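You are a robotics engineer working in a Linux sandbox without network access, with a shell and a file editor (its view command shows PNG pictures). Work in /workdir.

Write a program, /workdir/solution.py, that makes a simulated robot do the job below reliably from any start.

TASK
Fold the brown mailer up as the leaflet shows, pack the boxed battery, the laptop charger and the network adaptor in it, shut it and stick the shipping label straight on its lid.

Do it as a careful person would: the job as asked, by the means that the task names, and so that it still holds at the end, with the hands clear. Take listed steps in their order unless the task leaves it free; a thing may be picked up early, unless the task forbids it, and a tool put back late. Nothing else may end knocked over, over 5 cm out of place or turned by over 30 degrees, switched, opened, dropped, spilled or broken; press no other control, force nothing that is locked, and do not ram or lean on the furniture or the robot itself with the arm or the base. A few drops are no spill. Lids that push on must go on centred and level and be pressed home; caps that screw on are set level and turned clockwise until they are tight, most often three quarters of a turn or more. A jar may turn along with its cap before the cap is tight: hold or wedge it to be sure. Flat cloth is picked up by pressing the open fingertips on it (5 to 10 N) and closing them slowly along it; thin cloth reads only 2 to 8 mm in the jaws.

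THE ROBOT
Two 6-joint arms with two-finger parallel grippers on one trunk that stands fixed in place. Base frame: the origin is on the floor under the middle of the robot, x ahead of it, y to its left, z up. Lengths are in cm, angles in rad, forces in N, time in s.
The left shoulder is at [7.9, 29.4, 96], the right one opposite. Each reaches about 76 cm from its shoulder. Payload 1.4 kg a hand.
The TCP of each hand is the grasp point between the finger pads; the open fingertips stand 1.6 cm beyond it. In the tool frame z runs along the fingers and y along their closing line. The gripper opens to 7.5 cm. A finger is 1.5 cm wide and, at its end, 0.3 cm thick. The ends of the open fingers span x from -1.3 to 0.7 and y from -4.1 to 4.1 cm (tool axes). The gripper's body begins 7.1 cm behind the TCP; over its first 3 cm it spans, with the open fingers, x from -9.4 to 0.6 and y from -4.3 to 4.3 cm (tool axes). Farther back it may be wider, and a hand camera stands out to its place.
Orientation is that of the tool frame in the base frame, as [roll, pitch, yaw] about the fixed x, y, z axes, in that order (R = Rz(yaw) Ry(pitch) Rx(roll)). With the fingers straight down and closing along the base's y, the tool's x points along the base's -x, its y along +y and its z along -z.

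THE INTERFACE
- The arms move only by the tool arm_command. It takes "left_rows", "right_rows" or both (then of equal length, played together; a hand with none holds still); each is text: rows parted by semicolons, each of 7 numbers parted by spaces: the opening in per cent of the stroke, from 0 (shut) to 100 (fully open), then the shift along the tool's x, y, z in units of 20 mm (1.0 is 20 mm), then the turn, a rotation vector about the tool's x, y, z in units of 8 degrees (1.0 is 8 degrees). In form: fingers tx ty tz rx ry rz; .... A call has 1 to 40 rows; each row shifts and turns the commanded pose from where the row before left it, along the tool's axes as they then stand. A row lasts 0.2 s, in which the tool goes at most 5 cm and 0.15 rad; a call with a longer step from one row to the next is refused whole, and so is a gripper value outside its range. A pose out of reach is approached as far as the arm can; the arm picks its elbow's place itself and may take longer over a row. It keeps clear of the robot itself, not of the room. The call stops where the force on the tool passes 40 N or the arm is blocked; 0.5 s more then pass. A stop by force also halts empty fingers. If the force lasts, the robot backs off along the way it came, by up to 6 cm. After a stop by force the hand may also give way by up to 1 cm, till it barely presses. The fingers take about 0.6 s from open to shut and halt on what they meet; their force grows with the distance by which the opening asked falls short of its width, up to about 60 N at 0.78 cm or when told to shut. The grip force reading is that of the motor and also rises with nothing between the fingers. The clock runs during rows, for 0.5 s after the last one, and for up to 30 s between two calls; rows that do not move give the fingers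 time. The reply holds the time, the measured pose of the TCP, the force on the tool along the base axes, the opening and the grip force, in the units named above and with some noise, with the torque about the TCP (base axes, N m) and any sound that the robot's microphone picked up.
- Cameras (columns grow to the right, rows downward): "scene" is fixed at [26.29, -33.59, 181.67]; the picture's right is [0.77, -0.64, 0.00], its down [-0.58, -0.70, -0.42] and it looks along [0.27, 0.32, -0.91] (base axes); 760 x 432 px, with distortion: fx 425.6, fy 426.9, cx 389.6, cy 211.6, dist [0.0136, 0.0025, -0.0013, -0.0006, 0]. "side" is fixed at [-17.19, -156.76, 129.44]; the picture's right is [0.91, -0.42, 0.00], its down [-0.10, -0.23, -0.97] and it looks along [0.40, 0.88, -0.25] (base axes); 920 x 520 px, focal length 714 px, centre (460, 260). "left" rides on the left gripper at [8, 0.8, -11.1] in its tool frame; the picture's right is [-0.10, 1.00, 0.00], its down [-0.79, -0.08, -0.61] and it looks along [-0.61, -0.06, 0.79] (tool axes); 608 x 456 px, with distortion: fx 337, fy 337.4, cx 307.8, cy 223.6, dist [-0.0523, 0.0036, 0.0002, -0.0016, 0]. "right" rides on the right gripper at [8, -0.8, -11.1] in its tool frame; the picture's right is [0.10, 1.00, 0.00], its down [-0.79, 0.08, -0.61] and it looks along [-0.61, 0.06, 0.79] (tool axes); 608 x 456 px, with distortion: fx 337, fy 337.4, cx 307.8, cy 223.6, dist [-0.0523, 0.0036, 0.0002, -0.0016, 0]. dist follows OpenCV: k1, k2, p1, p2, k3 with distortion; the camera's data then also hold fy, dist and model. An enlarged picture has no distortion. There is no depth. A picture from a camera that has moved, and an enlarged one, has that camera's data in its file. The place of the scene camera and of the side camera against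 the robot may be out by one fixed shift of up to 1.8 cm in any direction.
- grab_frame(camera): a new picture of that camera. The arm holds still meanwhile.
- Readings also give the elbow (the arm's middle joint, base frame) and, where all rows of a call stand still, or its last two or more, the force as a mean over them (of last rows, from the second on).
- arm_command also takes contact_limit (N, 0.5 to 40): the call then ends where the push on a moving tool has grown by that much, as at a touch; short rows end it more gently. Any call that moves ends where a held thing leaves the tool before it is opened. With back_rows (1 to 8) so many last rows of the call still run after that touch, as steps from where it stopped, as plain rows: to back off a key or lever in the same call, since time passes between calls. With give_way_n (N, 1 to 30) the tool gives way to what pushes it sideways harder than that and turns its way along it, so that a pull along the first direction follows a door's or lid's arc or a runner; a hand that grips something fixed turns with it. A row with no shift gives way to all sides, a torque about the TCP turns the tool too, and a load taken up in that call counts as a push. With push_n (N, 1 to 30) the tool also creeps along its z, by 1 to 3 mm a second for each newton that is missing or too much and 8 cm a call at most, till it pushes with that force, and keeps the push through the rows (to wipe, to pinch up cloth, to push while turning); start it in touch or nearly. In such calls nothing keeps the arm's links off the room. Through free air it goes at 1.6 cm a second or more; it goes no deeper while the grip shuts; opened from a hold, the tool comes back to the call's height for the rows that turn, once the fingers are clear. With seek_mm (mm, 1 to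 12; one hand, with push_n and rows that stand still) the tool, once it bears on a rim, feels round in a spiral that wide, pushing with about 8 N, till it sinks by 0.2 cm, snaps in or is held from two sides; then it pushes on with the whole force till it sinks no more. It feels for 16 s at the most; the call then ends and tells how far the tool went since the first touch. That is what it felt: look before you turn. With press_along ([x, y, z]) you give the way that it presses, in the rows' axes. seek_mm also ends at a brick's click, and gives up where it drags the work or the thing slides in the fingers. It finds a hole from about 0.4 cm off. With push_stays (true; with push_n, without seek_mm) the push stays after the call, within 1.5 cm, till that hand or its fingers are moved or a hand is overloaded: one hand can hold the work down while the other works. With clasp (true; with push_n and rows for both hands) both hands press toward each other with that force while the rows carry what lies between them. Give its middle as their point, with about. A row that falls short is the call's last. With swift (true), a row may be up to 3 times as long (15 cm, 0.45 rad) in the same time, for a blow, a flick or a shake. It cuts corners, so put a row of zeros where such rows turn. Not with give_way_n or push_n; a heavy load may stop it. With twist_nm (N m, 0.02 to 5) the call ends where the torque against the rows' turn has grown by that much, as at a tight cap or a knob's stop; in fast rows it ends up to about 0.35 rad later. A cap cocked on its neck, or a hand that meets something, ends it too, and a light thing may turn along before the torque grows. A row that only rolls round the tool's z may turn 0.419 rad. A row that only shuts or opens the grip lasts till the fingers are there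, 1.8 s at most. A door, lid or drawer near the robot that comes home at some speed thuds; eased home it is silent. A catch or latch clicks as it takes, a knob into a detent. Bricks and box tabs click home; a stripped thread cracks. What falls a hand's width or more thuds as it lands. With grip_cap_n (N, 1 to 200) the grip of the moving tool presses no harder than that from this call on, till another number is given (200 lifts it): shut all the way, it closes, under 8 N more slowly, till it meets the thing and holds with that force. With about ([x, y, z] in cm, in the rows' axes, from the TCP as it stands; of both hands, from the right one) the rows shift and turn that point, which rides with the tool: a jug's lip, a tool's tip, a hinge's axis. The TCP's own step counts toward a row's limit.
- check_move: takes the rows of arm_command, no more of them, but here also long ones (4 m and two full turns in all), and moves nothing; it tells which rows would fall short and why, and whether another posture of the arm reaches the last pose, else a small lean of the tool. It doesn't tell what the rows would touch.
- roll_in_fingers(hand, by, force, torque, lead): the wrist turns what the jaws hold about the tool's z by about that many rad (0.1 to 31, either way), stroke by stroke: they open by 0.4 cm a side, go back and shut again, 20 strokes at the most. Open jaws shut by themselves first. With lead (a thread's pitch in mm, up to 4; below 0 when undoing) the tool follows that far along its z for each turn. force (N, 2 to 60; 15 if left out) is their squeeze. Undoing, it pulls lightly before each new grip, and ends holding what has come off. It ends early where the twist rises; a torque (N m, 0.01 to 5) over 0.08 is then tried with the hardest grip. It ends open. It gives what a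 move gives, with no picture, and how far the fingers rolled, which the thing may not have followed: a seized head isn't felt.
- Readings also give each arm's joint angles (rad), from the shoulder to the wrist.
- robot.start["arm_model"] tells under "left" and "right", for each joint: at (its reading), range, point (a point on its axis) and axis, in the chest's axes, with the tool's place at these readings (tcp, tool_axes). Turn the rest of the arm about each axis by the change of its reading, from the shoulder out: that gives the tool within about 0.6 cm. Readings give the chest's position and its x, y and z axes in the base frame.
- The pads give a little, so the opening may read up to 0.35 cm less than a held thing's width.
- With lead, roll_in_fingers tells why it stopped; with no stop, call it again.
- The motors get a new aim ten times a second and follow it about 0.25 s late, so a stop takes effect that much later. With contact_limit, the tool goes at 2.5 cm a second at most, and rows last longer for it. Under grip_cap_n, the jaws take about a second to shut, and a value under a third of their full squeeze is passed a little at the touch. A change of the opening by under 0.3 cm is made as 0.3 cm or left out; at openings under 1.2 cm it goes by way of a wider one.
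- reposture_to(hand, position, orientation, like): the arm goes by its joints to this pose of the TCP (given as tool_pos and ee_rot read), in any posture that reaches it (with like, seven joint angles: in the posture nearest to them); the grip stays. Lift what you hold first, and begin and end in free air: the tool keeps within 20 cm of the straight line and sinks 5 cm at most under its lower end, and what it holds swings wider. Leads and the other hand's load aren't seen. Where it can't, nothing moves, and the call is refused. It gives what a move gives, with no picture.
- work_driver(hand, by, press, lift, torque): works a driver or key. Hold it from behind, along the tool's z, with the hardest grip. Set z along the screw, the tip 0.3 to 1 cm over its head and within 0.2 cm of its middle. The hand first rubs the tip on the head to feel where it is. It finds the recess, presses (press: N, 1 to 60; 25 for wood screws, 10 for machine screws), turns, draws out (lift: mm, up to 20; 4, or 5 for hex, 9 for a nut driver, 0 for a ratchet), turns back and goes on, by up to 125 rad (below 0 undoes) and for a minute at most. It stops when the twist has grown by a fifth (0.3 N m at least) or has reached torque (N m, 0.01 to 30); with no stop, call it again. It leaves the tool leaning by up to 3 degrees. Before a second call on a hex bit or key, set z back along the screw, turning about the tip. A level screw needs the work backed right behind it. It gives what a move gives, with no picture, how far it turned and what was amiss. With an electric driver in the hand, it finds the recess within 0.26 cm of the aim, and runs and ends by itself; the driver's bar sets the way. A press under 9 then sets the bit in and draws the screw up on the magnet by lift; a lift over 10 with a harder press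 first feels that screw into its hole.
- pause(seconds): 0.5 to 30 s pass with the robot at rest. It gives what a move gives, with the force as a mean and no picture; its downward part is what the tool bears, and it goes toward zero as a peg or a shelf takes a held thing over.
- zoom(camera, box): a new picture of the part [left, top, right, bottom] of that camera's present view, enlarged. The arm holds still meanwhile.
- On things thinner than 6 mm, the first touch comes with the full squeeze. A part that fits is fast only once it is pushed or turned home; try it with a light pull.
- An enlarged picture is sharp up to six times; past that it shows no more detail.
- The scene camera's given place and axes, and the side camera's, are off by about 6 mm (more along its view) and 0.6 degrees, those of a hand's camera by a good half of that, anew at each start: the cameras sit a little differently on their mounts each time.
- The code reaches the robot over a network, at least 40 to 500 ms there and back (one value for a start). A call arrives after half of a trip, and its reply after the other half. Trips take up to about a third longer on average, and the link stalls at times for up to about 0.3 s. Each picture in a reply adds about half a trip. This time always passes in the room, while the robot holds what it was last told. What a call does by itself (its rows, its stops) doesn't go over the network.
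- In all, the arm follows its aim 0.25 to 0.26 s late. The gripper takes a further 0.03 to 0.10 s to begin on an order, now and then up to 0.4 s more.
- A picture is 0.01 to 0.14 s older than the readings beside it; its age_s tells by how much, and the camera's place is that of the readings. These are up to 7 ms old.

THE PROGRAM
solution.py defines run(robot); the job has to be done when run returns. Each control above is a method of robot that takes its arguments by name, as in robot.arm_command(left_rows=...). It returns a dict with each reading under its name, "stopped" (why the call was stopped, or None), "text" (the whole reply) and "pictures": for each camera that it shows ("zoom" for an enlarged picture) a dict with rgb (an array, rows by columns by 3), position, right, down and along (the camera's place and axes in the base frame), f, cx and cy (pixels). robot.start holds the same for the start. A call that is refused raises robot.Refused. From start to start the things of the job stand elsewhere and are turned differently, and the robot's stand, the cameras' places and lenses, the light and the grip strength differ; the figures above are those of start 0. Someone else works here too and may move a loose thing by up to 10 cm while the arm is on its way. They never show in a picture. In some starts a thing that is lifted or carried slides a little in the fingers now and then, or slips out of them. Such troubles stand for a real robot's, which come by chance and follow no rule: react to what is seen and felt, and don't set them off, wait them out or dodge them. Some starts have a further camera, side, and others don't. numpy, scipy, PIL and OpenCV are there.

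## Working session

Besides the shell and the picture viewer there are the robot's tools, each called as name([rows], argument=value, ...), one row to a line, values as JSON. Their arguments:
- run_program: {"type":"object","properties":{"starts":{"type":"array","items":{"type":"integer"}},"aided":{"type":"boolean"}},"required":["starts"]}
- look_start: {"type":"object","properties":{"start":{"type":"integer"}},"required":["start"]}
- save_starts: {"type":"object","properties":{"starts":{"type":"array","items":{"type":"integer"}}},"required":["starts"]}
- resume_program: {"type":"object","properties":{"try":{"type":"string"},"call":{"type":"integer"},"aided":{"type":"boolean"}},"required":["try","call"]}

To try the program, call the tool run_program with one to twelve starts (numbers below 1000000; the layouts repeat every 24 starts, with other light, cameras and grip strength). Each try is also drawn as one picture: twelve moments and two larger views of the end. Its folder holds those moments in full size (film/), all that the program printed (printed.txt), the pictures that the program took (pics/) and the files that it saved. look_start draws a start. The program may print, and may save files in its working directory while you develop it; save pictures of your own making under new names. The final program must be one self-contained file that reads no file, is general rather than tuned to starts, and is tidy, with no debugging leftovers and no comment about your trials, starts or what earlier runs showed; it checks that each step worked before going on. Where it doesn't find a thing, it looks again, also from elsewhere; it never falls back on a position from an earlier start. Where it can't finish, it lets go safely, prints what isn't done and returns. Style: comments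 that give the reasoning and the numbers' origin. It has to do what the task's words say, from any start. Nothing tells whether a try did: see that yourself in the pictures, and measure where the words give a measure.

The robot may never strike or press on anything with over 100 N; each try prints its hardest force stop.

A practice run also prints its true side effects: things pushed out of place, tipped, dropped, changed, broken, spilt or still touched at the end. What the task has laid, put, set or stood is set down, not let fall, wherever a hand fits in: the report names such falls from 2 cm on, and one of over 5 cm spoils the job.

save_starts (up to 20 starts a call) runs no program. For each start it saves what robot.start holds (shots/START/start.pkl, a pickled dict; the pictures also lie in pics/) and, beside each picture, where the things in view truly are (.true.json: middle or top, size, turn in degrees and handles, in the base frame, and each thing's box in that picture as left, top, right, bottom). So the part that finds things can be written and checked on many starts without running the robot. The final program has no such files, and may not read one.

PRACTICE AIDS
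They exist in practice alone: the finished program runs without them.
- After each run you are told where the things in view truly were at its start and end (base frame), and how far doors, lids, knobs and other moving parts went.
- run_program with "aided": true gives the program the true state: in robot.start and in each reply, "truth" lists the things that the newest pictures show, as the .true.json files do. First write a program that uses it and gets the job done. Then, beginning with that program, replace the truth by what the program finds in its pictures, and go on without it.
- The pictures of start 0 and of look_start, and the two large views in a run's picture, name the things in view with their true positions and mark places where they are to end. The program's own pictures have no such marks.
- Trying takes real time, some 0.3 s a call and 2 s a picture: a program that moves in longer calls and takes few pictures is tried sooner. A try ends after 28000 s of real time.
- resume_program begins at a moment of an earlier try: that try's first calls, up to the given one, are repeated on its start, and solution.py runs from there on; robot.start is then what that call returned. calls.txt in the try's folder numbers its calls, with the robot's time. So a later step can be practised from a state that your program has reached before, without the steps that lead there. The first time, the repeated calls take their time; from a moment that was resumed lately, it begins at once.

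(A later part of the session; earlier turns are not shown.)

View /workdir/pics/scenes0.png

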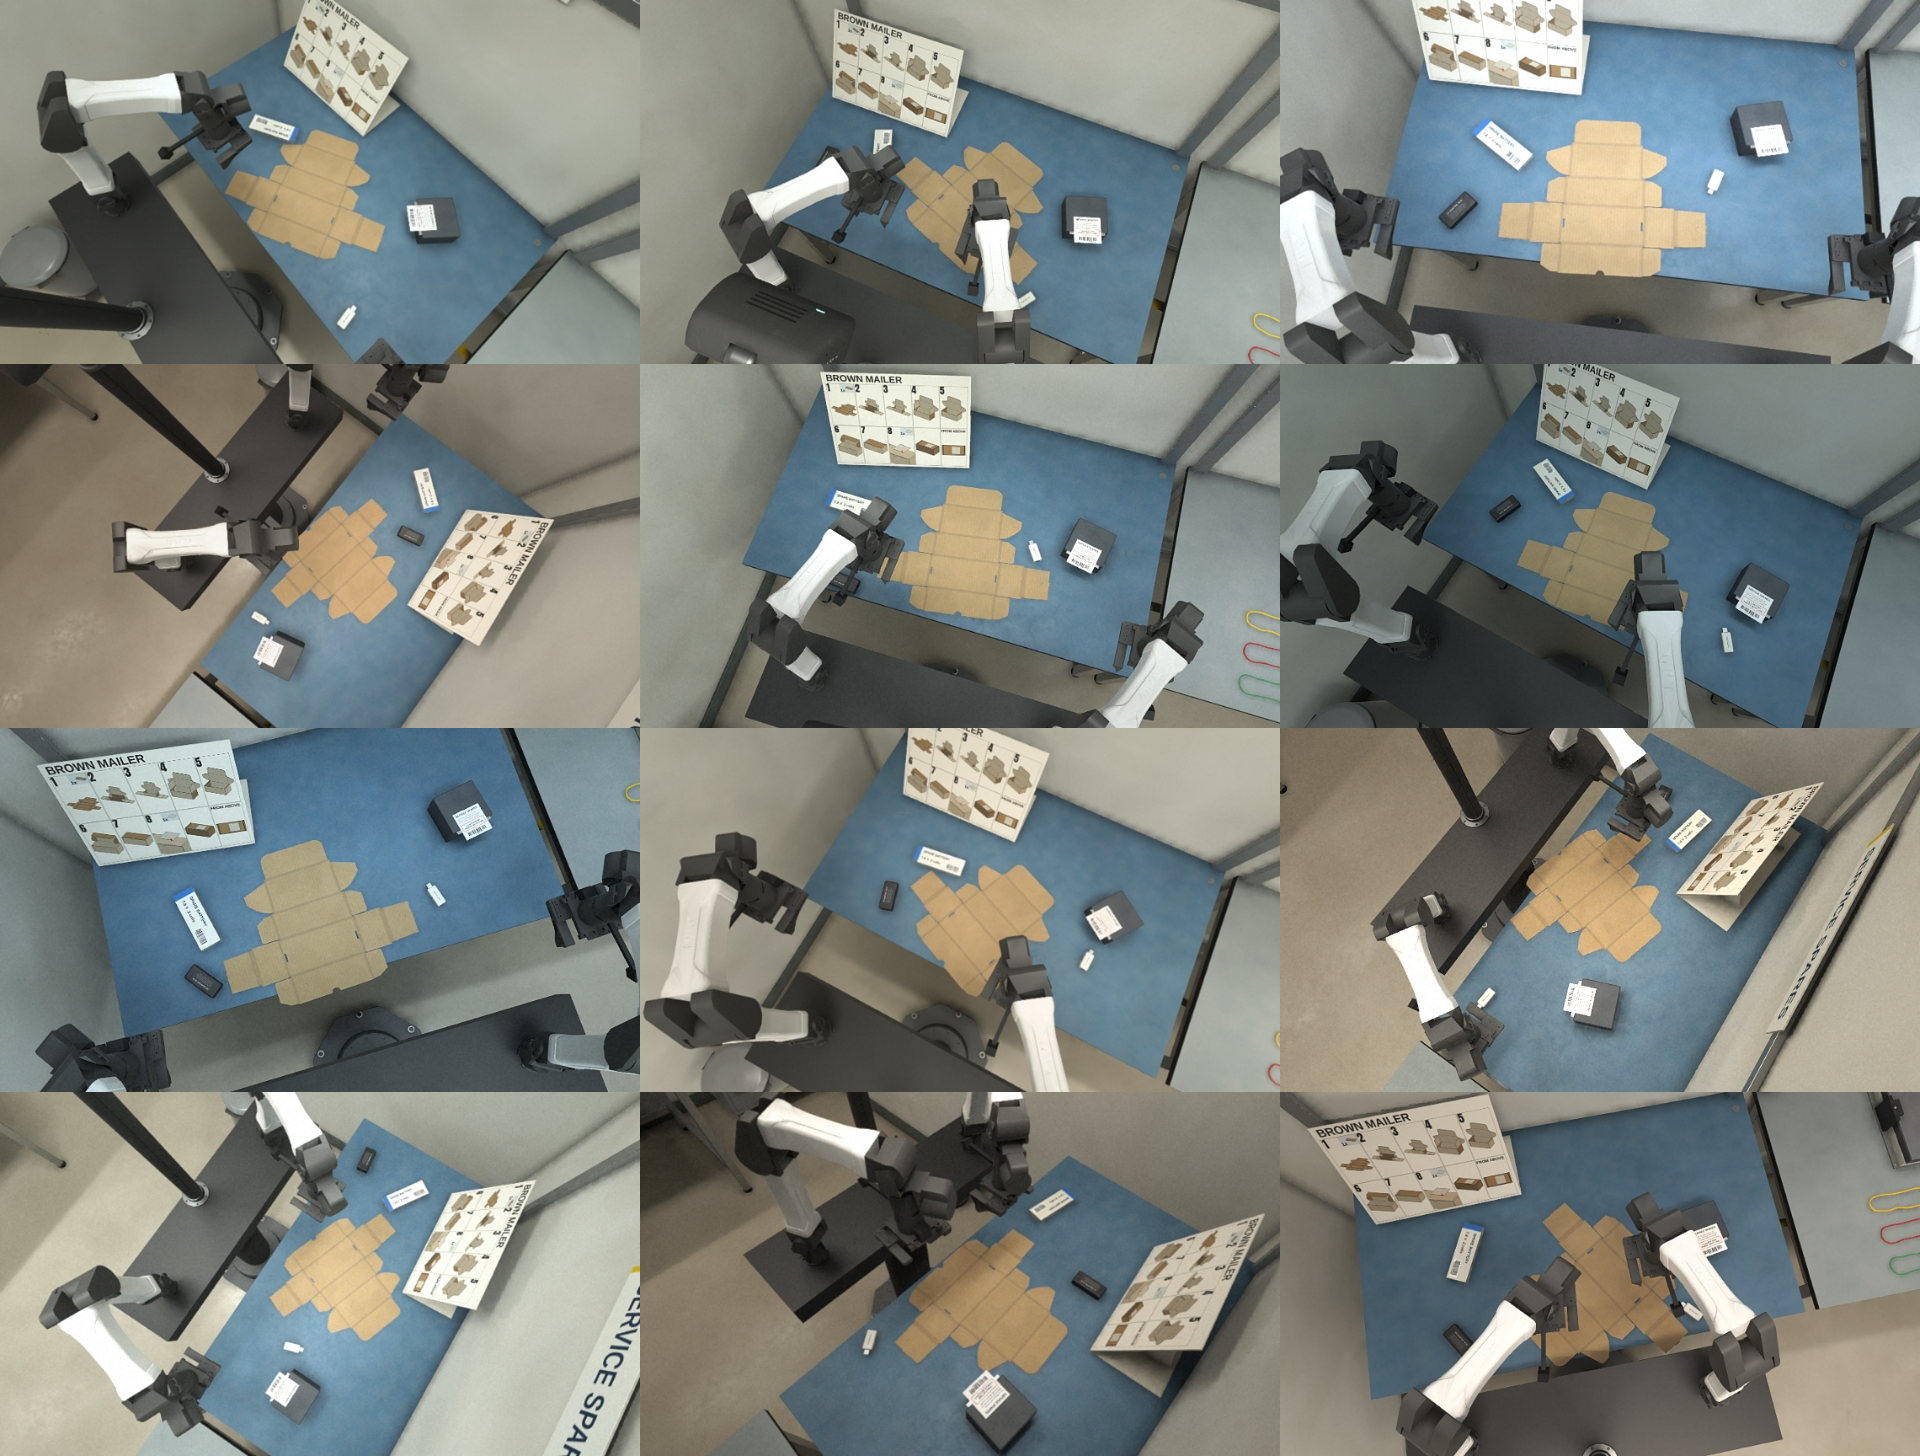

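View /workdir/pics/scenes1.png

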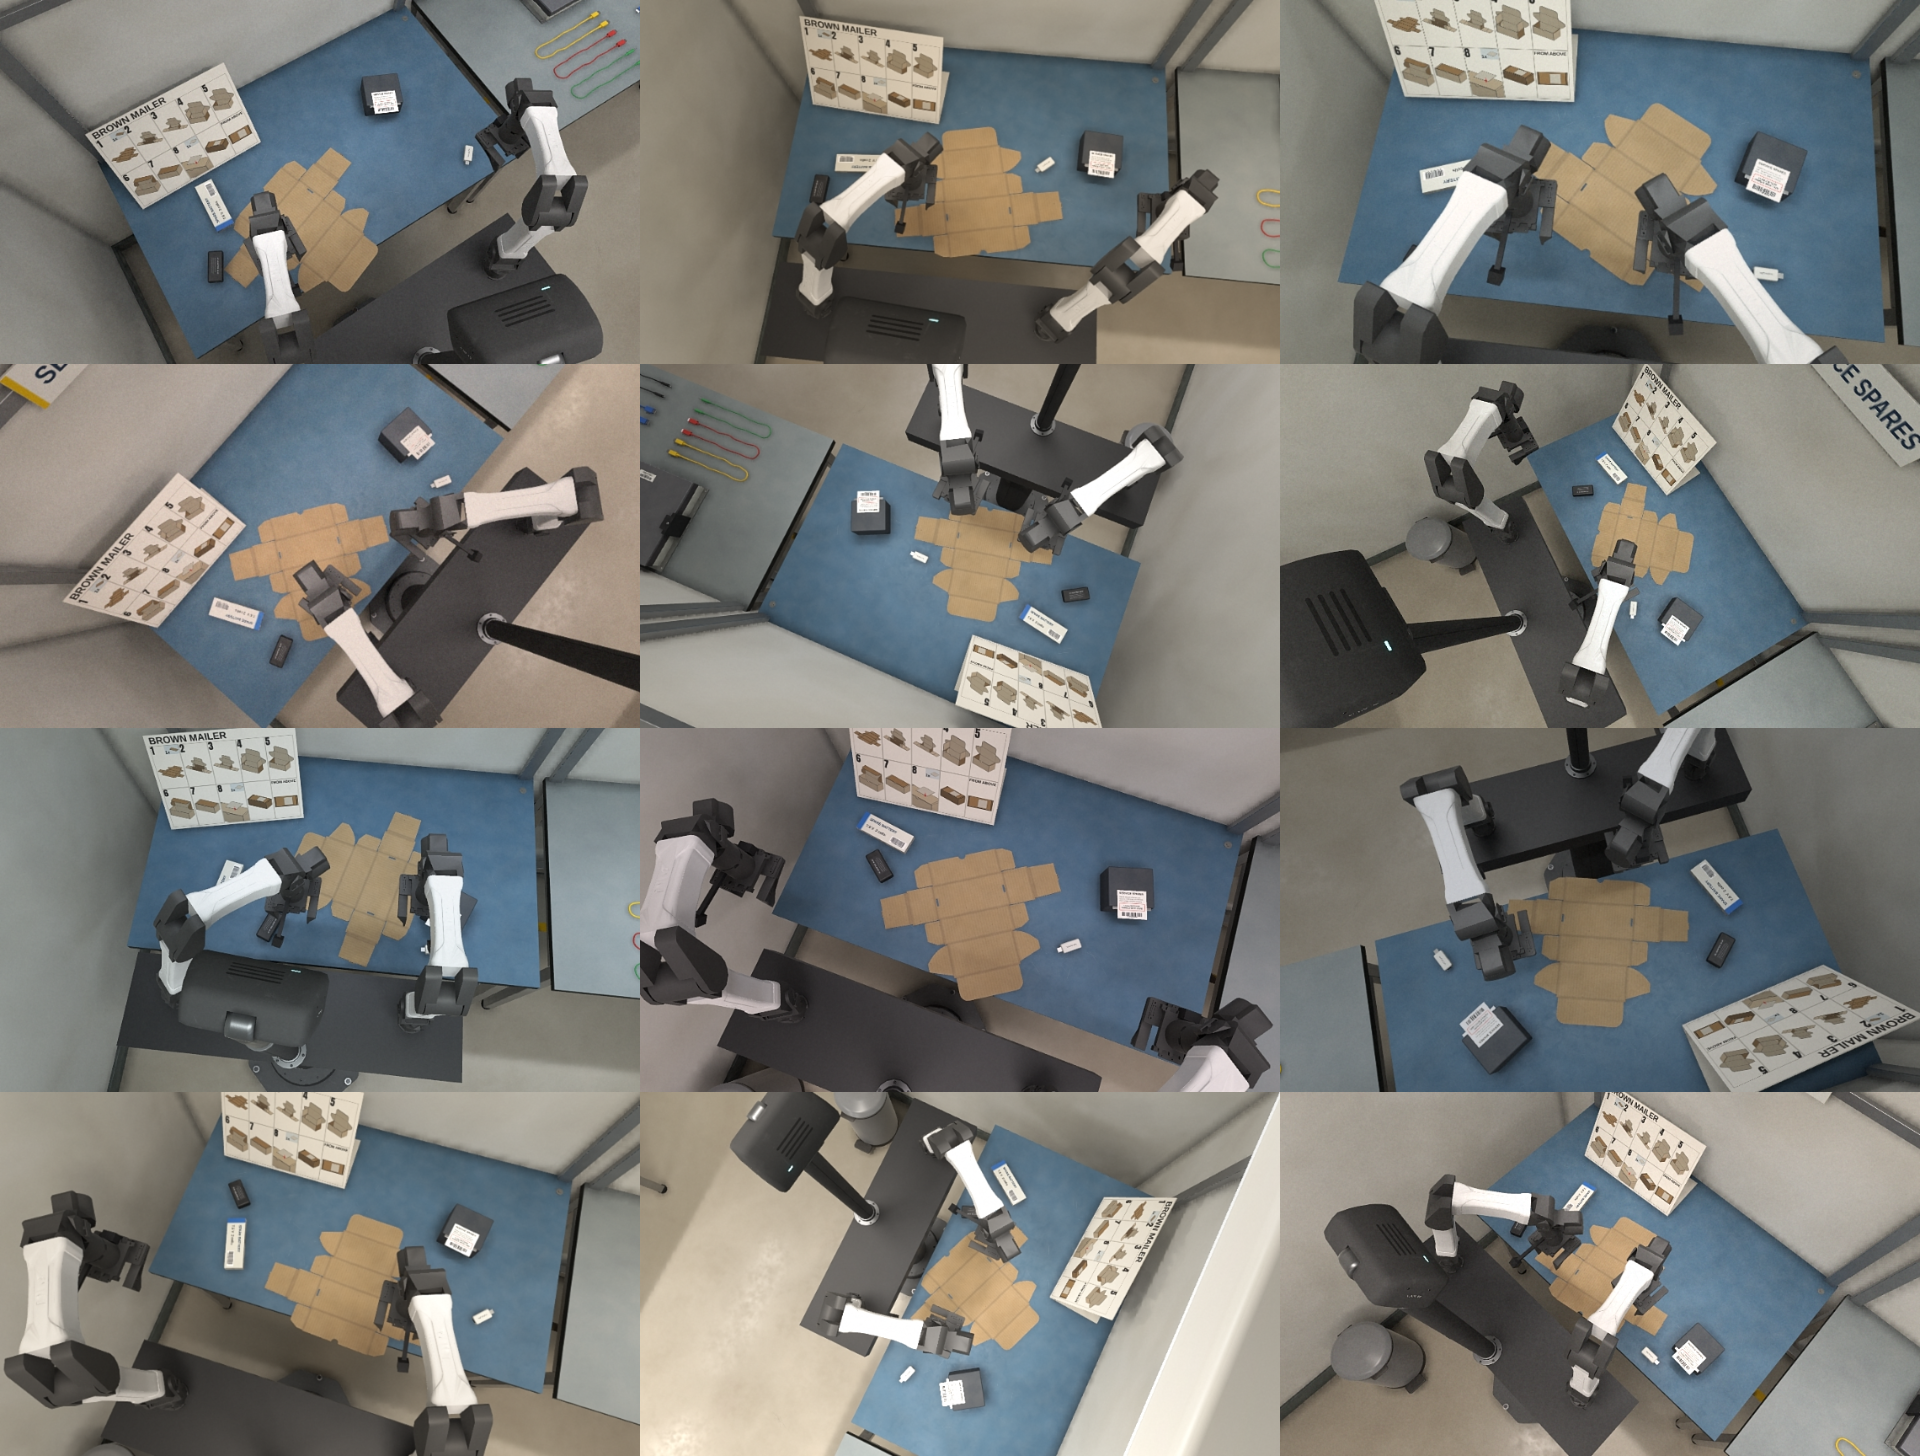

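```bash
cd /workdir; cat > solution.py <<'EOF'
import numpy as np
def run(robot):
    r=robot.zoom(camera='scene', box=[205,0,405,130])
    print(r['text'])
    print({k:(v if k!='rgb' else v.shape) for k,v in r['pictures']['zoom'].items()})
    for b in ([215,10,310,70],[300,10,395,70],[215,60,310,120],[300,60,395,120],[280,130,500,310],[490,170,580,260]):
        r=robot.zoom(camera='scene', box=b)
    r=robot.grab_frame(camera='side')
    print(r['text'])
    print([k for k in dir(robot) if not k.startswith('_')])
EOF
```

```text
(no output)
```

run_program(starts=[4], aided=true)

```text
start 4: the program ran to its end; ended at 2 s after 8 calls; force stops 0; side effects: none; picture: runs/003_start4/film.png
truly, at the start (base frame, cm): brown mailer middle [45.3, 2.2, 74.1], turned -81.0 degrees; boxed battery middle [56.8, 41.1, 74.8], turned -91.0 degrees; brown mailer inside top [45.7, 2.2, 74.3], turned -81.0 degrees; laptop charger middle [33.1, 35.3, 75.1], turned 85.0 degrees; network adaptor middle [58.2, -16.3, 74.8], turned 33.0 degrees; shipping label middle [58.4, -30.0, 81.5], turned -102.0 degrees; brown mailer left front ear middle [35.1, 12.9, 74.1], turned to -0.0 degrees (shut 90.0, open 0.0); brown mailer left inner wall middle [42.0, 23.8, 74.1], turned to 0.0 degrees (shut 90.0, open 0.0); brown mailer left wall top middle [42.6, 19.9, 74.1], turned to 0.0 degrees (shut 90.0, open 0.0); brown mailer left outer wall middle [43.2, 16.0, 74.1], turned to -0.0 degrees (shut 90.0, open 0.0); brown mailer left back ear middle [51.7, 15.4, 74.1], turned to 0.0 degrees (shut 90.0, open 0.0); brown mailer front wall middle [36.8, 0.9, 74.1], turned to -0.0 degrees (shut 90.0, open 0.0); brown mailer left lid wing middle [60.1, 16.4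, 74.1], turned to 0.0 degrees (shut 90.0, open 0.0); brown mailer back wall middle [53.7, 3.4, 74.1], turned to -0.0 degrees (shut 90.0, open 0.0); brown mailer right inner wall middle [48.5, -19.5, 74.1], turned to 0.0 degrees (shut 90.0, open 0.0); brown mailer right front ear middle [38.8, -11.1, 74.1], turned to -0.0 degrees (shut 90.0, open 0.0)
truly, at the end (base frame, cm): brown mailer middle [45.3, 2.2, 74.1], turned -81.0 degrees; boxed battery middle [56.8, 41.1, 74.8], turned -91.0 degrees; brown mailer inside top [45.7, 2.2, 74.3], turned -81.0 degrees; laptop charger middle [33.1, 35.3, 75.1], turned 85.0 degrees; network adaptor middle [58.2, -16.3, 74.8], turned 33.0 degrees; shipping label middle [58.4, -30.0, 81.5], turned -102.0 degrees; brown mailer left front ear middle [35.1, 12.9, 74.1], turned to -0.0 degrees (shut 90.0, open 0.0); brown mailer left inner wall middle [42.0, 23.8, 74.1], turned to 0.0 degrees (shut 90.0, open 0.0); brown mailer left wall top middle [42.6, 19.9, 74.1], turned to 0.0 degrees (shut 90.0, open 0.0); brown mailer left outer wall middle [43.2, 16.0, 74.1], turned to -0.0 degrees (shut 90.0, open 0.0); brown mailer left back ear middle [51.7, 15.4, 74.1], turned to 0.0 degrees (shut 90.0, open 0.0); brown mailer front wall middle [36.8, 0.9, 74.1], turned to -0.0 degrees (shut 90.0, open 0.0); brown mailer left lid wing middle [60.1, 16.4, 74.1], turned to 0.0 degrees (shut 90.0, open 0.0); brown mailer back wall middle [53.7, 3.4, 74.1], turned to -0.0 degrees (shut 90.0, open 0.0); brown mailer right inner wall middle [48.5, -19.5, 74.1], turned to 0.0 degrees (shut 90.0, open 0.0); brown mailer right front ear middle [38.8, -11.1, 74.1], turned to -0.0 degrees (shut 90.0, open 0.0)
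truly, parts that move: brown mailer left front ear turns from 90 (shut) to 0 (open) degrees: -0 at the start, -0 to -0 on the way, -0 at the end; brown mailer left inner wall turns from 90 (shut) to 0 (open) degrees: 0 at the start, 0 to 0 on the way, 0 at the end; brown mailer left wall top turns from 90 (shut) to 0 (open) degrees: 0 at the start, 0 to 0 on the way, 0 at the end; brown mailer left outer wall turns from 90 (shut) to 0 (open) degrees: -0 at the start, -0 to -0 on the way, -0 at the end; brown mailer left back ear turns from 90 (shut) to 0 (open) degrees: 0 at the start, 0 to 0 on the way, 0 at the end; brown mailer front wall turns from 90 (shut) to 0 (open) degrees: -0 at the start, -0 to -0 on the way, -0 at the end; brown mailer left lid wing turns from 90 (shut) to 0 (open) degrees: 0 at the start, 0 to 0 on the way, 0 at the end; brown mailer back wall turns from 90 (shut) to 0 (open) degrees: -0 at the start, -0 to -0 on the way, -0 at the end
3.36 times; it has an f, cx and cy of its own
{'position': array([ 11.31,  -9.11, 215.48]), 'right': array([ 0.2789, -0.9603,  0.    ]), 'down': array([-0.9127, -0.2651, -0.311 ]), 'along': array([ 0.2987,  0.0867, -0.9504]), 'f': 1968.9, 'cx': 663.2, 'cy': 706.6, 'age_s': 0.079, 'rgb': (434, 760, 3)}
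taken
['Refused', 'start']
```

```bash
cd /workdir; ls -R runs/003_start4; cat runs/003_start4/printed.txt; cat runs/003_start4/calls.txt
```

```text
runs/003_start4:
calls.txt
film
film.png
pics
printed.txt
solution.py

runs/003_start4/film:
00_0s.png
01_0s.png
02_0s.png
03_0s.png
04_0s.png
05_0s.png
06_2s.png
07_2s.png
08_2s.png
09_2s.png
10_2s.png
11_2s.png

runs/003_start4/pics:
000_left.json
000_left.png
000_right.json
000_right.png
000_scene.json
000_scene.png
000_side.json
000_side.png
001_zoom.json
001_zoom.png
002_zoom.json
002_zoom.png
003_zoom.json
003_zoom.png
004_zoom.json
004_zoom.png
005_zoom.json
005_zoom.png
006_zoom.json
006_zoom.png
007_zoom.json
007_zoom.png
008_side.json
008_side.png
3.36 times; it has an f, cx and cy of its own
{'position': array([ 11.31,  -9.11, 215.48]), 'right': array([ 0.2789, -0.9603,  0.    ]), 'down': array([-0.9127, -0.2651, -0.311 ]), 'along': array([ 0.2987,  0.0867, -0.9504]), 'f': 1968.9, 'cx': 663.2, 'cy': 706.6, 'age_s': 0.079, 'rgb': (434, 760, 3)}
taken
['Refused', 'start']
1 0.1 s zoom
2 0.3 s zoom
3 0.6 s zoom
4 0.8 s zoom
5 1.0 s zoom
6 1.2 s zoom
7 1.4 s zoom
8 1.6 s grab_frame
```

View /workdir/runs/003_start4/pics/001_zoom.png

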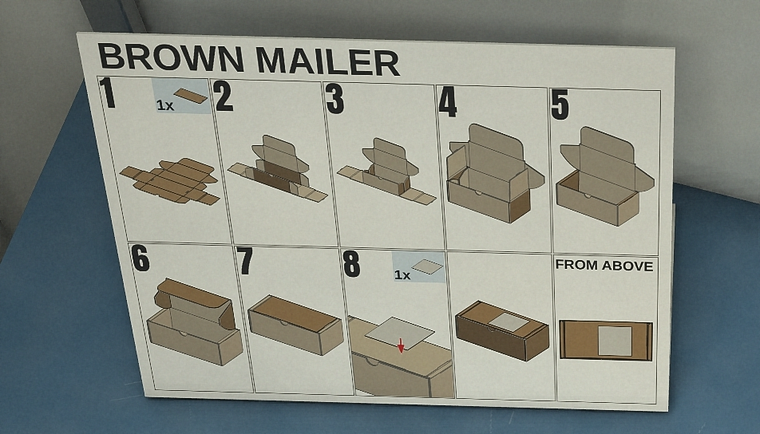

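View /workdir/runs/003_start4/pics/006_zoom.png

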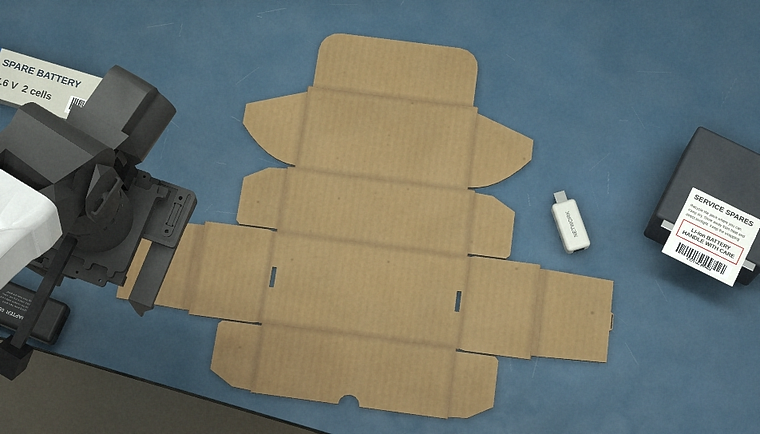

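View /workdir/runs/003_start4/pics/007_zoom.png

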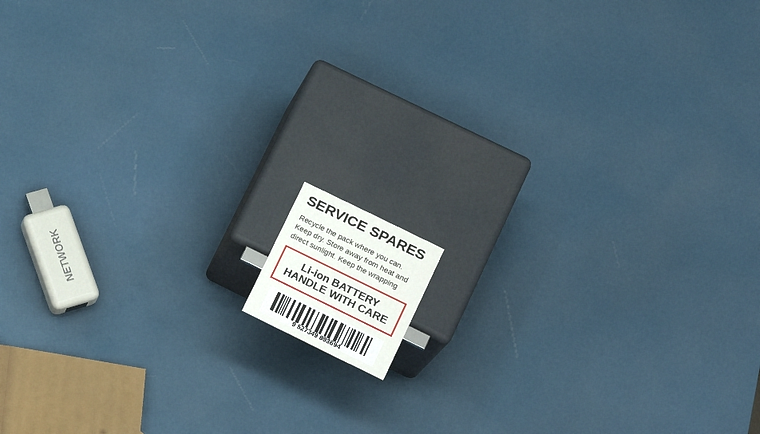

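View /workdir/runs/003_start4/film.png

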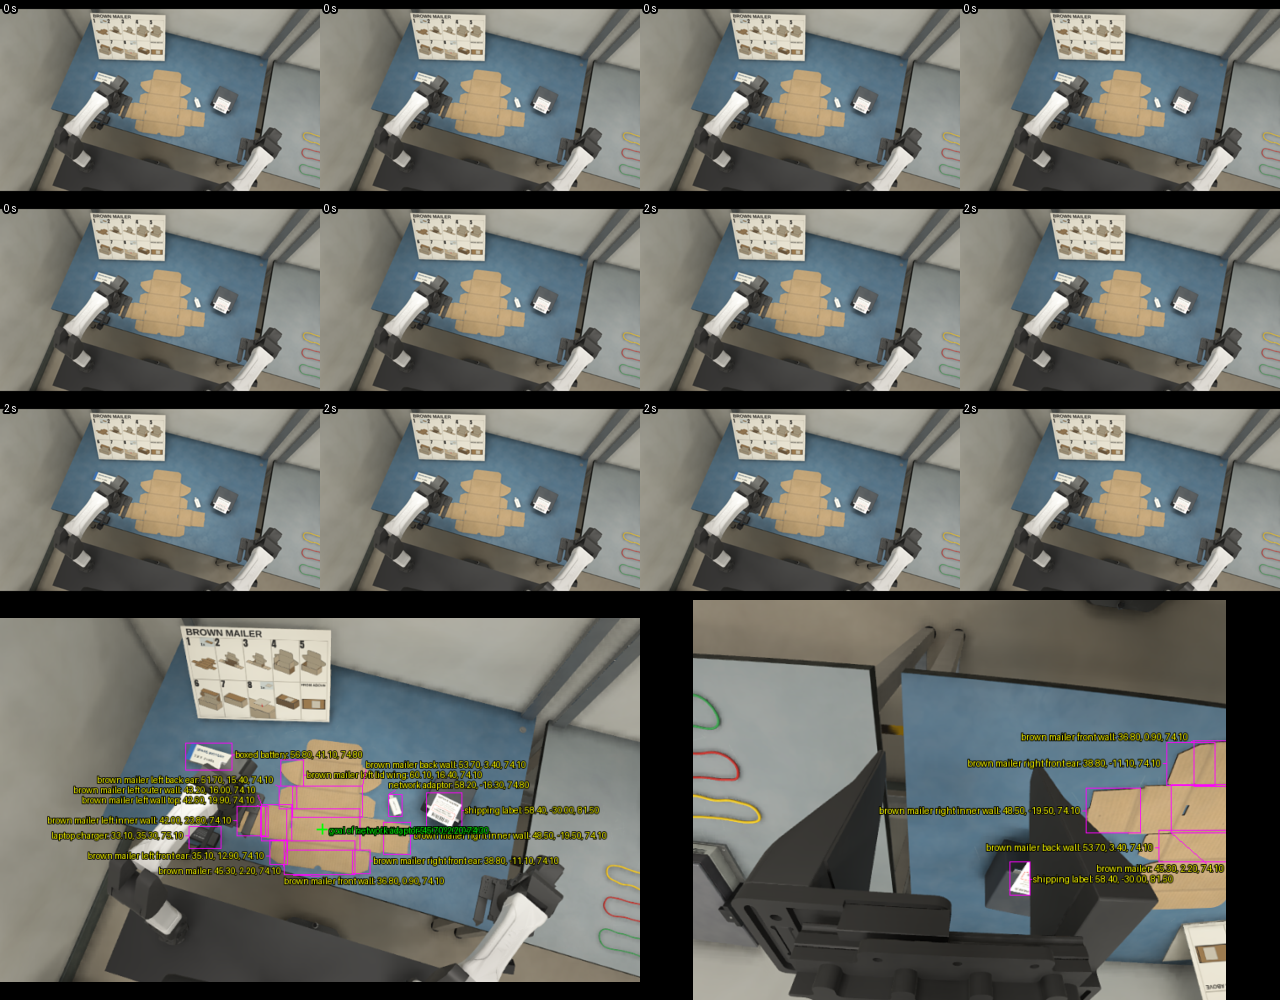

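```bash
cd /workdir; python3 -c "
import cv2, numpy as np
ims=[cv2.imread(f'runs/003_start4/pics/00{i}_zoom.png') for i in (2,3,4,5)]
print([i.shape for i in ims])
ims=[cv2.resize(i,(950,int(950*i.shape[0]/i.shape[1])),interpolation=cv2.INTER_CUBIC) for i in ims]
h=min(i.shape[0] for i in ims)
cv2.imwrite('pics/leaf.png',np.vstack([np.hstack([ims[0][:h],ims[1][:h]]),np.hstack([ims[2][:h],ims[3][:h]])]))
"
```

```text
[(434, 760, 3), (434, 760, 3), (434, 760, 3), (434, 760, 3)]
```

View /workdir/pics/leaf.png

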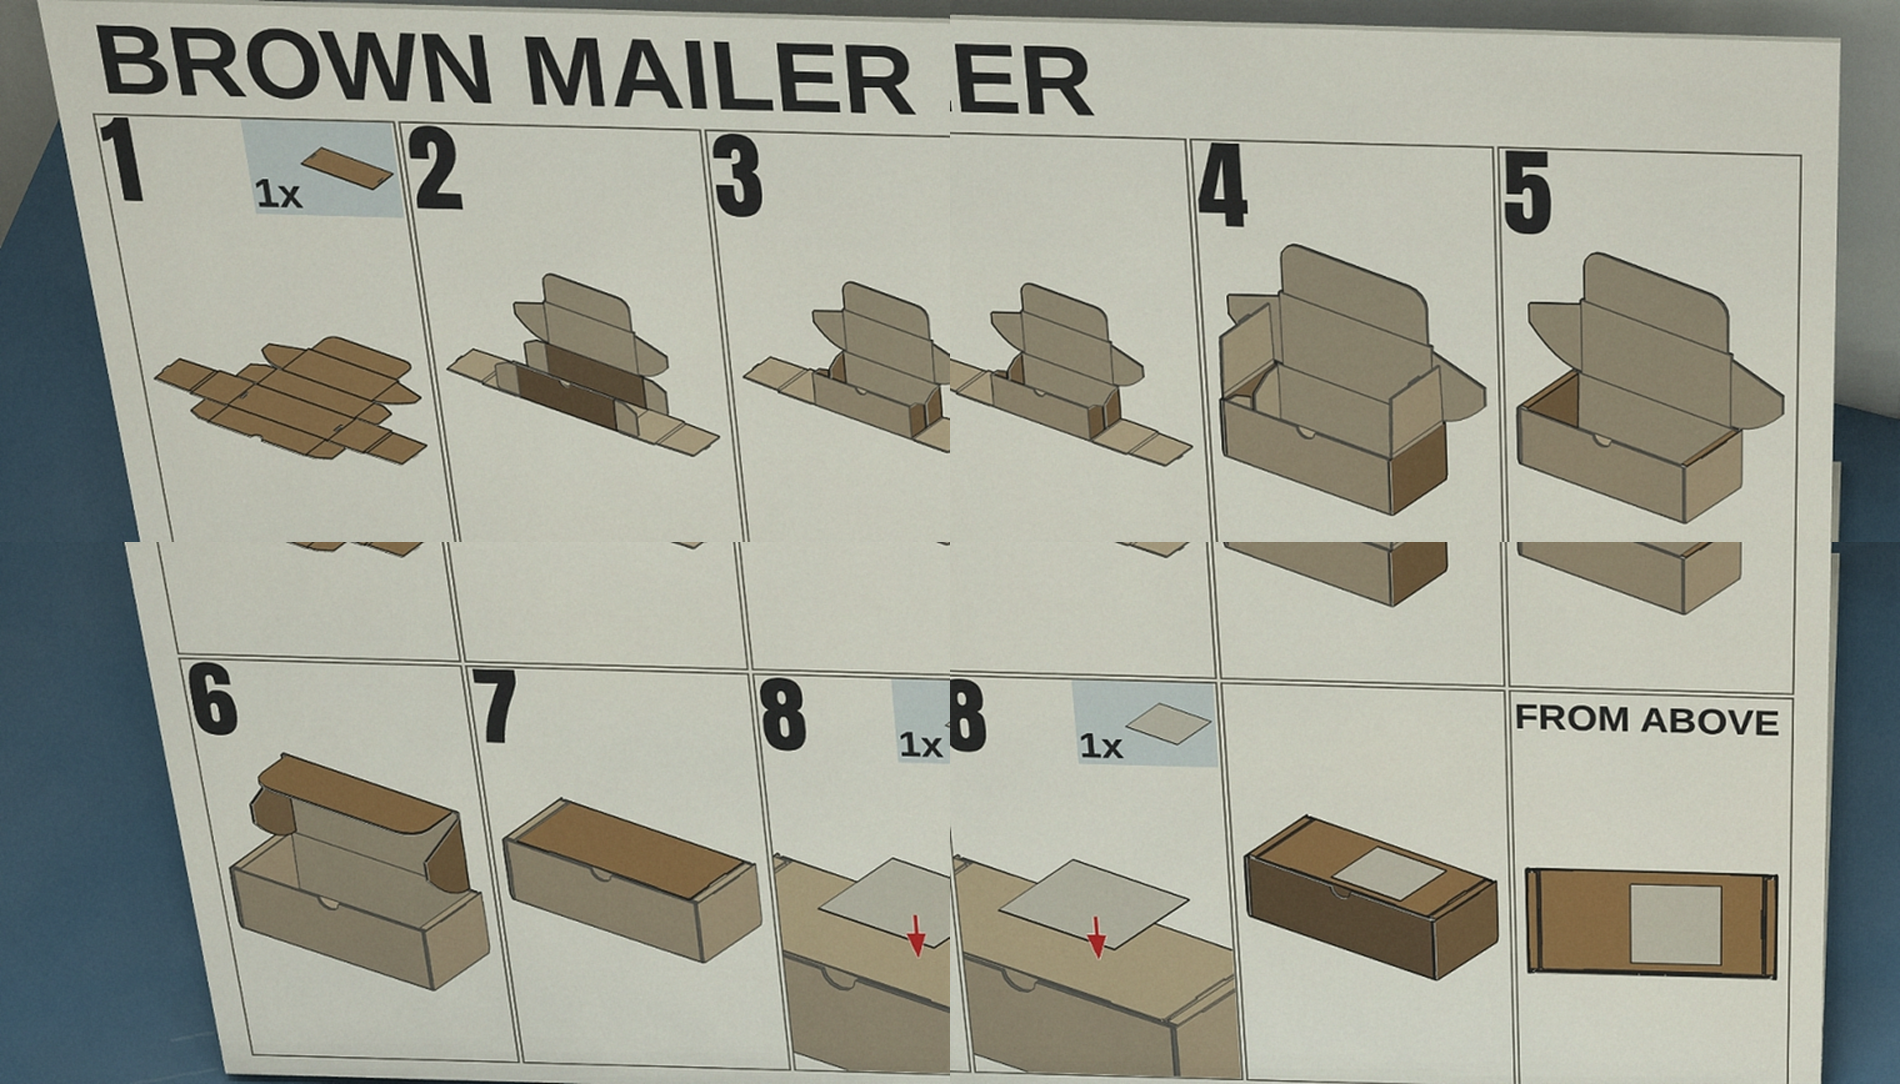

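```bash
cd /workdir; python3 -c "
import json,pickle,os
import numpy as np
acc={}
for i in range(24):
    d={}
    for c in ['scene','left','right','side']:
        f=f'shots/{i}/pics/000_{c}.true.json'
        if os.path.exists(f):
            for t in json.load(open(f))['things']: d[t['name']]=t
    m=d['brown mailer']; c=np.array(m['centre']); a=np.radians(m['yaw'])
    R=np.array([[np.cos(a),-np.sin(a),0],[np.sin(a),np.cos(a),0],[0,0,1]])
    for n,t in d.items():
        if 'pivot' in t:
            acc.setdefault(n,[]).append(np.r_[R.T@(np.array(t['pivot'])-c),R.T@(np.array(t['centre'])-c),R.T@np.array(t['axis']),t['now']])
np.set_printoptions(precision=2,suppress=True,linewidth=200)
for n,v in acc.items(): print(n,len(v),np.mean(v,0))
"
cat > solution.py <<'EOF'
import numpy as np, time
def run(robot):
    def P(r): print(r['clock'],r['right_tool_pos'],r['right_ee_rot'],r['right_contact_force'],r['right_gripper_width'],r['stopped'],list(r.get('pictures',{})), len(r.get('truth',[]) or []))
    r=robot.arm_command(right_rows='100 0 1 0 0 0 0;'*9+'100 0 0 0 0 0 0')
    print(r['text']); print(r.keys()); P(r)
    for i in range(4):
        r=robot.arm_command(right_rows='100 0 0 0 0 0 0'); P(r)
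    for i in range(5):
        r=robot.arm_command(right_rows='100 0 0 0.1 0 0 0'); P(r)
    for i in range(5):
        r=robot.arm_command(right_rows='100 0 0 -0.1 0 0 0'); P(r)
    for i in range(5):
        r=robot.arm_command(right_rows='100 0 0.1 0 0 0 0'); P(r)
    for i in range(5):
        r=robot.arm_command(right_rows='100 0 -0.1 0 0 0 0'); P(r)
    r=robot.pause(seconds=2);P(r); print(r['text'])
    r=robot.check_move(right_rows='100 -30 0 0 0 0 0');print(r['text'], r.keys())
    r=robot.arm_command(right_rows='0 0 0 0 0 0 0'); P(r)
    r=robot.grab_frame(camera='right'); print(r['text'], r.keys()); print(r.get('truth'))
    r=robot.zoom(camera='side',box=[300,50,600,350])
EOF
```

```text
brown mailer left inner wall 18 [-18.32  -0.     0.   -21.87   0.01   0.    -0.     1.     0.     0.  ]
brown mailer left wall top 18 [-17.62   0.03   0.   -17.98   0.02   0.     0.     1.     0.     0.  ]
brown mailer left outer wall 18 [-10.33   0.     0.   -14.     0.02   0.     0.     1.     0.     0.  ]
brown mailer left front ear 20 [ -9.98  -8.61   0.   -12.15  -8.38   0.     0.     1.     0.     0.  ]
brown mailer left back ear 11 [ -9.98   8.63   0.   -12.15   8.38   0.    -0.     1.     0.     0.  ]
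brown mailer left lid wing 9 [ -9.21  16.77   0.   -11.87  16.82   0.    -0.     1.     0.     0.  ]
brown mailer front wall 20 [ 0.   -4.9   0.    0.   -8.52  0.   -1.    0.    0.    0.  ]
brown mailer back wall 15 [ 0.    4.91  0.   -0.01  8.58  0.    1.    0.    0.    0.  ]
brown mailer lid 10 [-0.   12.21  0.   -0.   16.96  0.    1.    0.    0.    0.  ]
brown mailer tuck flap 6 [-0.07 21.68  0.   -0.09 24.99  0.    1.    0.    0.    0.  ]
brown mailer right front ear 17 [ 9.99 -8.62  0.   12.15 -8.39  0.   -0.   -1.    0.    0.  ]
brown mailer right wall top 15 [17.63  0.02  0.   18.    0.02  0.   -0.   -1.    0.    0.  ]
brown mailer right outer wall 16 [10.32  0.01  0.   14.01  0.02  0.   -0.   -1.    0.    0.  ]
brown mailer right inner wall 17 [18.3  -0.01  0.   21.87 -0.01  0.   -0.   -1.    0.    0.  ]
brown mailer right back ear 11 [ 9.99  8.65  0.   12.14  8.42  0.   -0.   -1.    0.    0.  ]
brown mailer right lid wing 6 [ 9.24 16.79  0.   11.89 16.81  0.   -0.   -1.    0.    0.  ]
```

run_program(starts=[4], aided=true)

```text
start 4: the program ran to its end; ended at 27 s after 30 calls; force stops 0; side effects: none; picture: runs/004_start4/film.png
truly, at the start (base frame, cm): brown mailer middle [45.3, 2.2, 74.1], turned -81.0 degrees; boxed battery middle [56.8, 41.1, 74.8], turned -91.0 degrees; brown mailer inside top [45.7, 2.2, 74.3], turned -81.0 degrees; laptop charger middle [33.1, 35.3, 75.1], turned 85.0 degrees; network adaptor middle [58.2, -16.3, 74.8], turned 33.0 degrees; shipping label middle [58.4, -30.0, 81.5], turned -102.0 degrees; brown mailer left front ear middle [35.1, 12.9, 74.1], turned to -0.0 degrees (shut 90.0, open 0.0); brown mailer left inner wall middle [42.0, 23.8, 74.1], turned to 0.0 degrees (shut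 90.0, open 0.0); brown mailer left wall top middle [42.6, 19.9, 74.1], turned to 0.0 degrees (shut 90.0, open 0.0); brown mailer left outer wall middle [43.2, 16.0, 74.1], turned to -0.0 degrees (shut 90.0, open 0.0); brown mailer left back ear middle [51.7, 15.4, 74.1], turned to 0.0 degrees (shut 90.0, open 0.0); brown mailer front wall middle [36.8, 0.9, 74.1], turned to -0.0 degrees (shut 90.0, open 0.0); brown mailer left lid wing middle [60.1, 16.4, 74.1], turned to 0.0 degrees (shut 90.0, open 0.0); brown mailer back wall middle [53.7, 3.4, 74.1], turned to -0.0 degrees (shut 90.0, open 0.0); brown mailer right inner wall middle [48.5, -19.5, 74.1], turned to 0.0 degrees (shut 90.0, open 0.0); brown mailer right front ear middle [38.8, -11.1, 74.1], turned to -0.0 degrees (shut 90.0, open 0.0)
truly, at the end (base frame, cm): brown mailer middle [45.3, 2.2, 74.1], turned -81.0 degrees; boxed battery middle [56.8, 41.1, 74.8], turned -91.0 degrees; brown mailer inside top [45.7, 2.2, 74.3], turned -81.0 degrees; laptop charger middle [33.1, 35.3, 75.1], turned 85.0 degrees; network adaptor middle [58.2, -16.3, 74.8], turned 33.0 degrees; shipping label middle [58.4, -30.0, 81.5], turned -102.0 degrees; brown mailer left front ear middle [35.1, 12.9, 74.1], turned to -0.0 degrees (shut 90.0, open 0.0); brown mailer left inner wall middle [42.0, 23.8, 74.1], turned to 0.0 degrees (shut 90.0, open 0.0); brown mailer left wall top middle [42.6, 19.9, 74.1], turned to 0.0 degrees (shut 90.0, open 0.0); brown mailer left outer wall middle [43.2, 16.0, 74.1], turned to -0.0 degrees (shut 90.0, open 0.0); brown mailer left back ear middle [51.7, 15.4, 74.1], turned to 0.0 degrees (shut 90.0, open 0.0); brown mailer right front ear middle [38.8, -11.1, 74.1], turned to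 -0.0 degrees (shut 90.0, open 0.0); brown mailer front wall middle [36.8, 0.9, 74.1], turned to -0.0 degrees (shut 90.0, open 0.0); brown mailer right inner wall middle [48.5, -19.5, 74.1], turned to 0.0 degrees (shut 90.0, open 0.0); brown mailer right wall top middle [48.0, -15.6, 74.1], turned to 0.0 degrees (shut 90.0, open 0.0); brown mailer right outer wall middle [47.4, -11.7, 74.1], turned to -0.0 degrees (shut 90.0, open 0.0)
truly, parts that move: brown mailer left front ear turns from 90 (shut) to 0 (open) degrees: -0 at the start, -0 to -0 on the way, -0 at the end; brown mailer left inner wall turns from 90 (shut) to 0 (open) degrees: 0 at the start, 0 to 0 on the way, 0 at the end; brown mailer left wall top turns from 90 (shut) to 0 (open) degrees: 0 at the start, 0 to 0 on the way, 0 at the end; brown mailer left outer wall turns from 90 (shut) to 0 (open) degrees: -0 at the start, -0 to -0 on the way, -0 at the end; brown mailer left back ear turns from 90 (shut) to 0 (open) degrees: 0 at the start, 0 to 0 on the way, 0 at the end; brown mailer front wall turns from 90 (shut) to 0 (open) degrees: -0 at the start, -0 to -0 on the way, -0 at the end; brown mailer left lid wing turns from 90 (shut) to 0 (open) degrees: 0 at the start, 0 to 0 on the way, 0 at the end; brown mailer back wall turns from 90 (shut) to 0 (open) degrees: -0 at the start, -0 to -0 on the way, -0 at the end
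er inside', 'top': [45.7, 2.2, 74.3], 'size': [16.2, 7.1], 'yaw': -81.0}, {'name': 'laptop charger', 'centre': [33.1, 35.3, 75.1], 'size': [9.2, 4.4, 2.3], 'yaw': 85.0, 'tilt': 0, 'foot_top_z': [74.0, 76.3]}, {'name': 'network adaptor', 'centre': [58.2, -16.3, 74.8], 'size': [6.6, 2.6, 1.6], 'yaw': 33.0, 'tilt': 0, 'foot_top_z': [74.0, 75.6]}, {'name': 'shipping label', 'centre': [58.4, -30.0, 81.5], 'size': [7.6, 7.6, 0.0], 'yaw': -102.0, 'tilt': 0, 'foot_top_z': [81.5, 81.6]}, {'name': 'brown mailer left front ear', 'centre': [35.1, 12.9, 74.1], 'handles': [[35.3, 14.5, 74.1]], 'moves': 'turns', 'axis': [0.99, 0.15, 0.0], 'pivot': [35.2, 10.7, 74.1], 'now': -0.0, 'shut_open': [90.0, 0.0]}, {'name': 'brown mailer left inner wall', 'centre': [42.0, 23.8, 74.1], 'handles': [[41.6, 26.6, 74.1]], 'moves': 'turns', 'axis': [0.99, 0.15, 0.0], 'pivot': [42.5, 20.3, 74.1], 'now': 0.0, 'shut_open': [90.0, 0.0]}, {'name': 'brown mailer left wall top', 'centre': [42.6, 19.9, 74.1], 'moves': 'turns', 'axis': [0.99, 0.15, 0.0], 'pivot': [42.6, 19.6, 74.1], 'now': 0.0, 'shut_open': [90.0, 0.0]}, {'name': 'brown mailer left outer wall', 'centre': [43.2, 16.0, 74.1], 'moves': 'turns', 'axis': [0.99, 0.15, 0.0], 'pivot': [43.7, 12.4, 74.1], 'now': -0.0, 'shut_open': [90.0, 0.0]}, {'name': 'brown mailer left back ear', 'centre': [51.7, 15.4, 74.1], 'handles': [[51.1, 16.9, 74.1]], 'moves': 'turns', 'axis': [0.99, 0.15, 0.0], 'pivot': [52.3, 13.3, 74.1], 'now': 0.0, 'shut_open': [90.0, 0.0]}, {'name': 'brown mailer right front ear', 'centre': [38.8, -11.1, 74.1], 'handles': [[39.4, -12.6, 74.1]], 'moves': 'turns', 'axis': [-0.99, -0.15, 0.0], 'pivot': [38.2, -9.0, 74.1], 'now': -0.0, 'shut_open': [90.0, 0.0]}, {'name': 'brown mailer front wall', 'centre': [36.8, 0.9, 74.1], 'moves': 'turns',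 'axis': [-0.15, 0.99, 0.0], 'pivot': [40.4, 1.4, 74.1], 'now': -0.0, 'shut_open': [90.0, 0.0]}, {'name': 'brown mailer right inner wall', 'centre': [48.5, -19.5, 74.1], 'handles': [[49.0, -22.3, 74.1]], 'moves': 'turns', 'axis': [-0.99, -0.15, 0.0], 'pivot': [48.0, -15.9, 74.1], 'now': 0.0, 'shut_open': [90.0, 0.0]}, {'name': 'brown mailer right wall top', 'centre': [48.0, -15.6, 74.1], 'moves': 'turns', 'axis': [-0.99, -0.15, 0.0], 'pivot': [47.9, -15.3, 74.1], 'now': 0.0, 'shut_open': [90.0, 0.0]}, {'name': 'brown mailer right outer wall', 'centre': [47.4, -11.7, 74.1], 'moves': 'turns', 'axis': [-0.99, -0.15, 0.0], 'pivot': [46.8, -8.0, 74.1], 'now': -0.0, 'shut_open': [90.0, 0.0]}]
```

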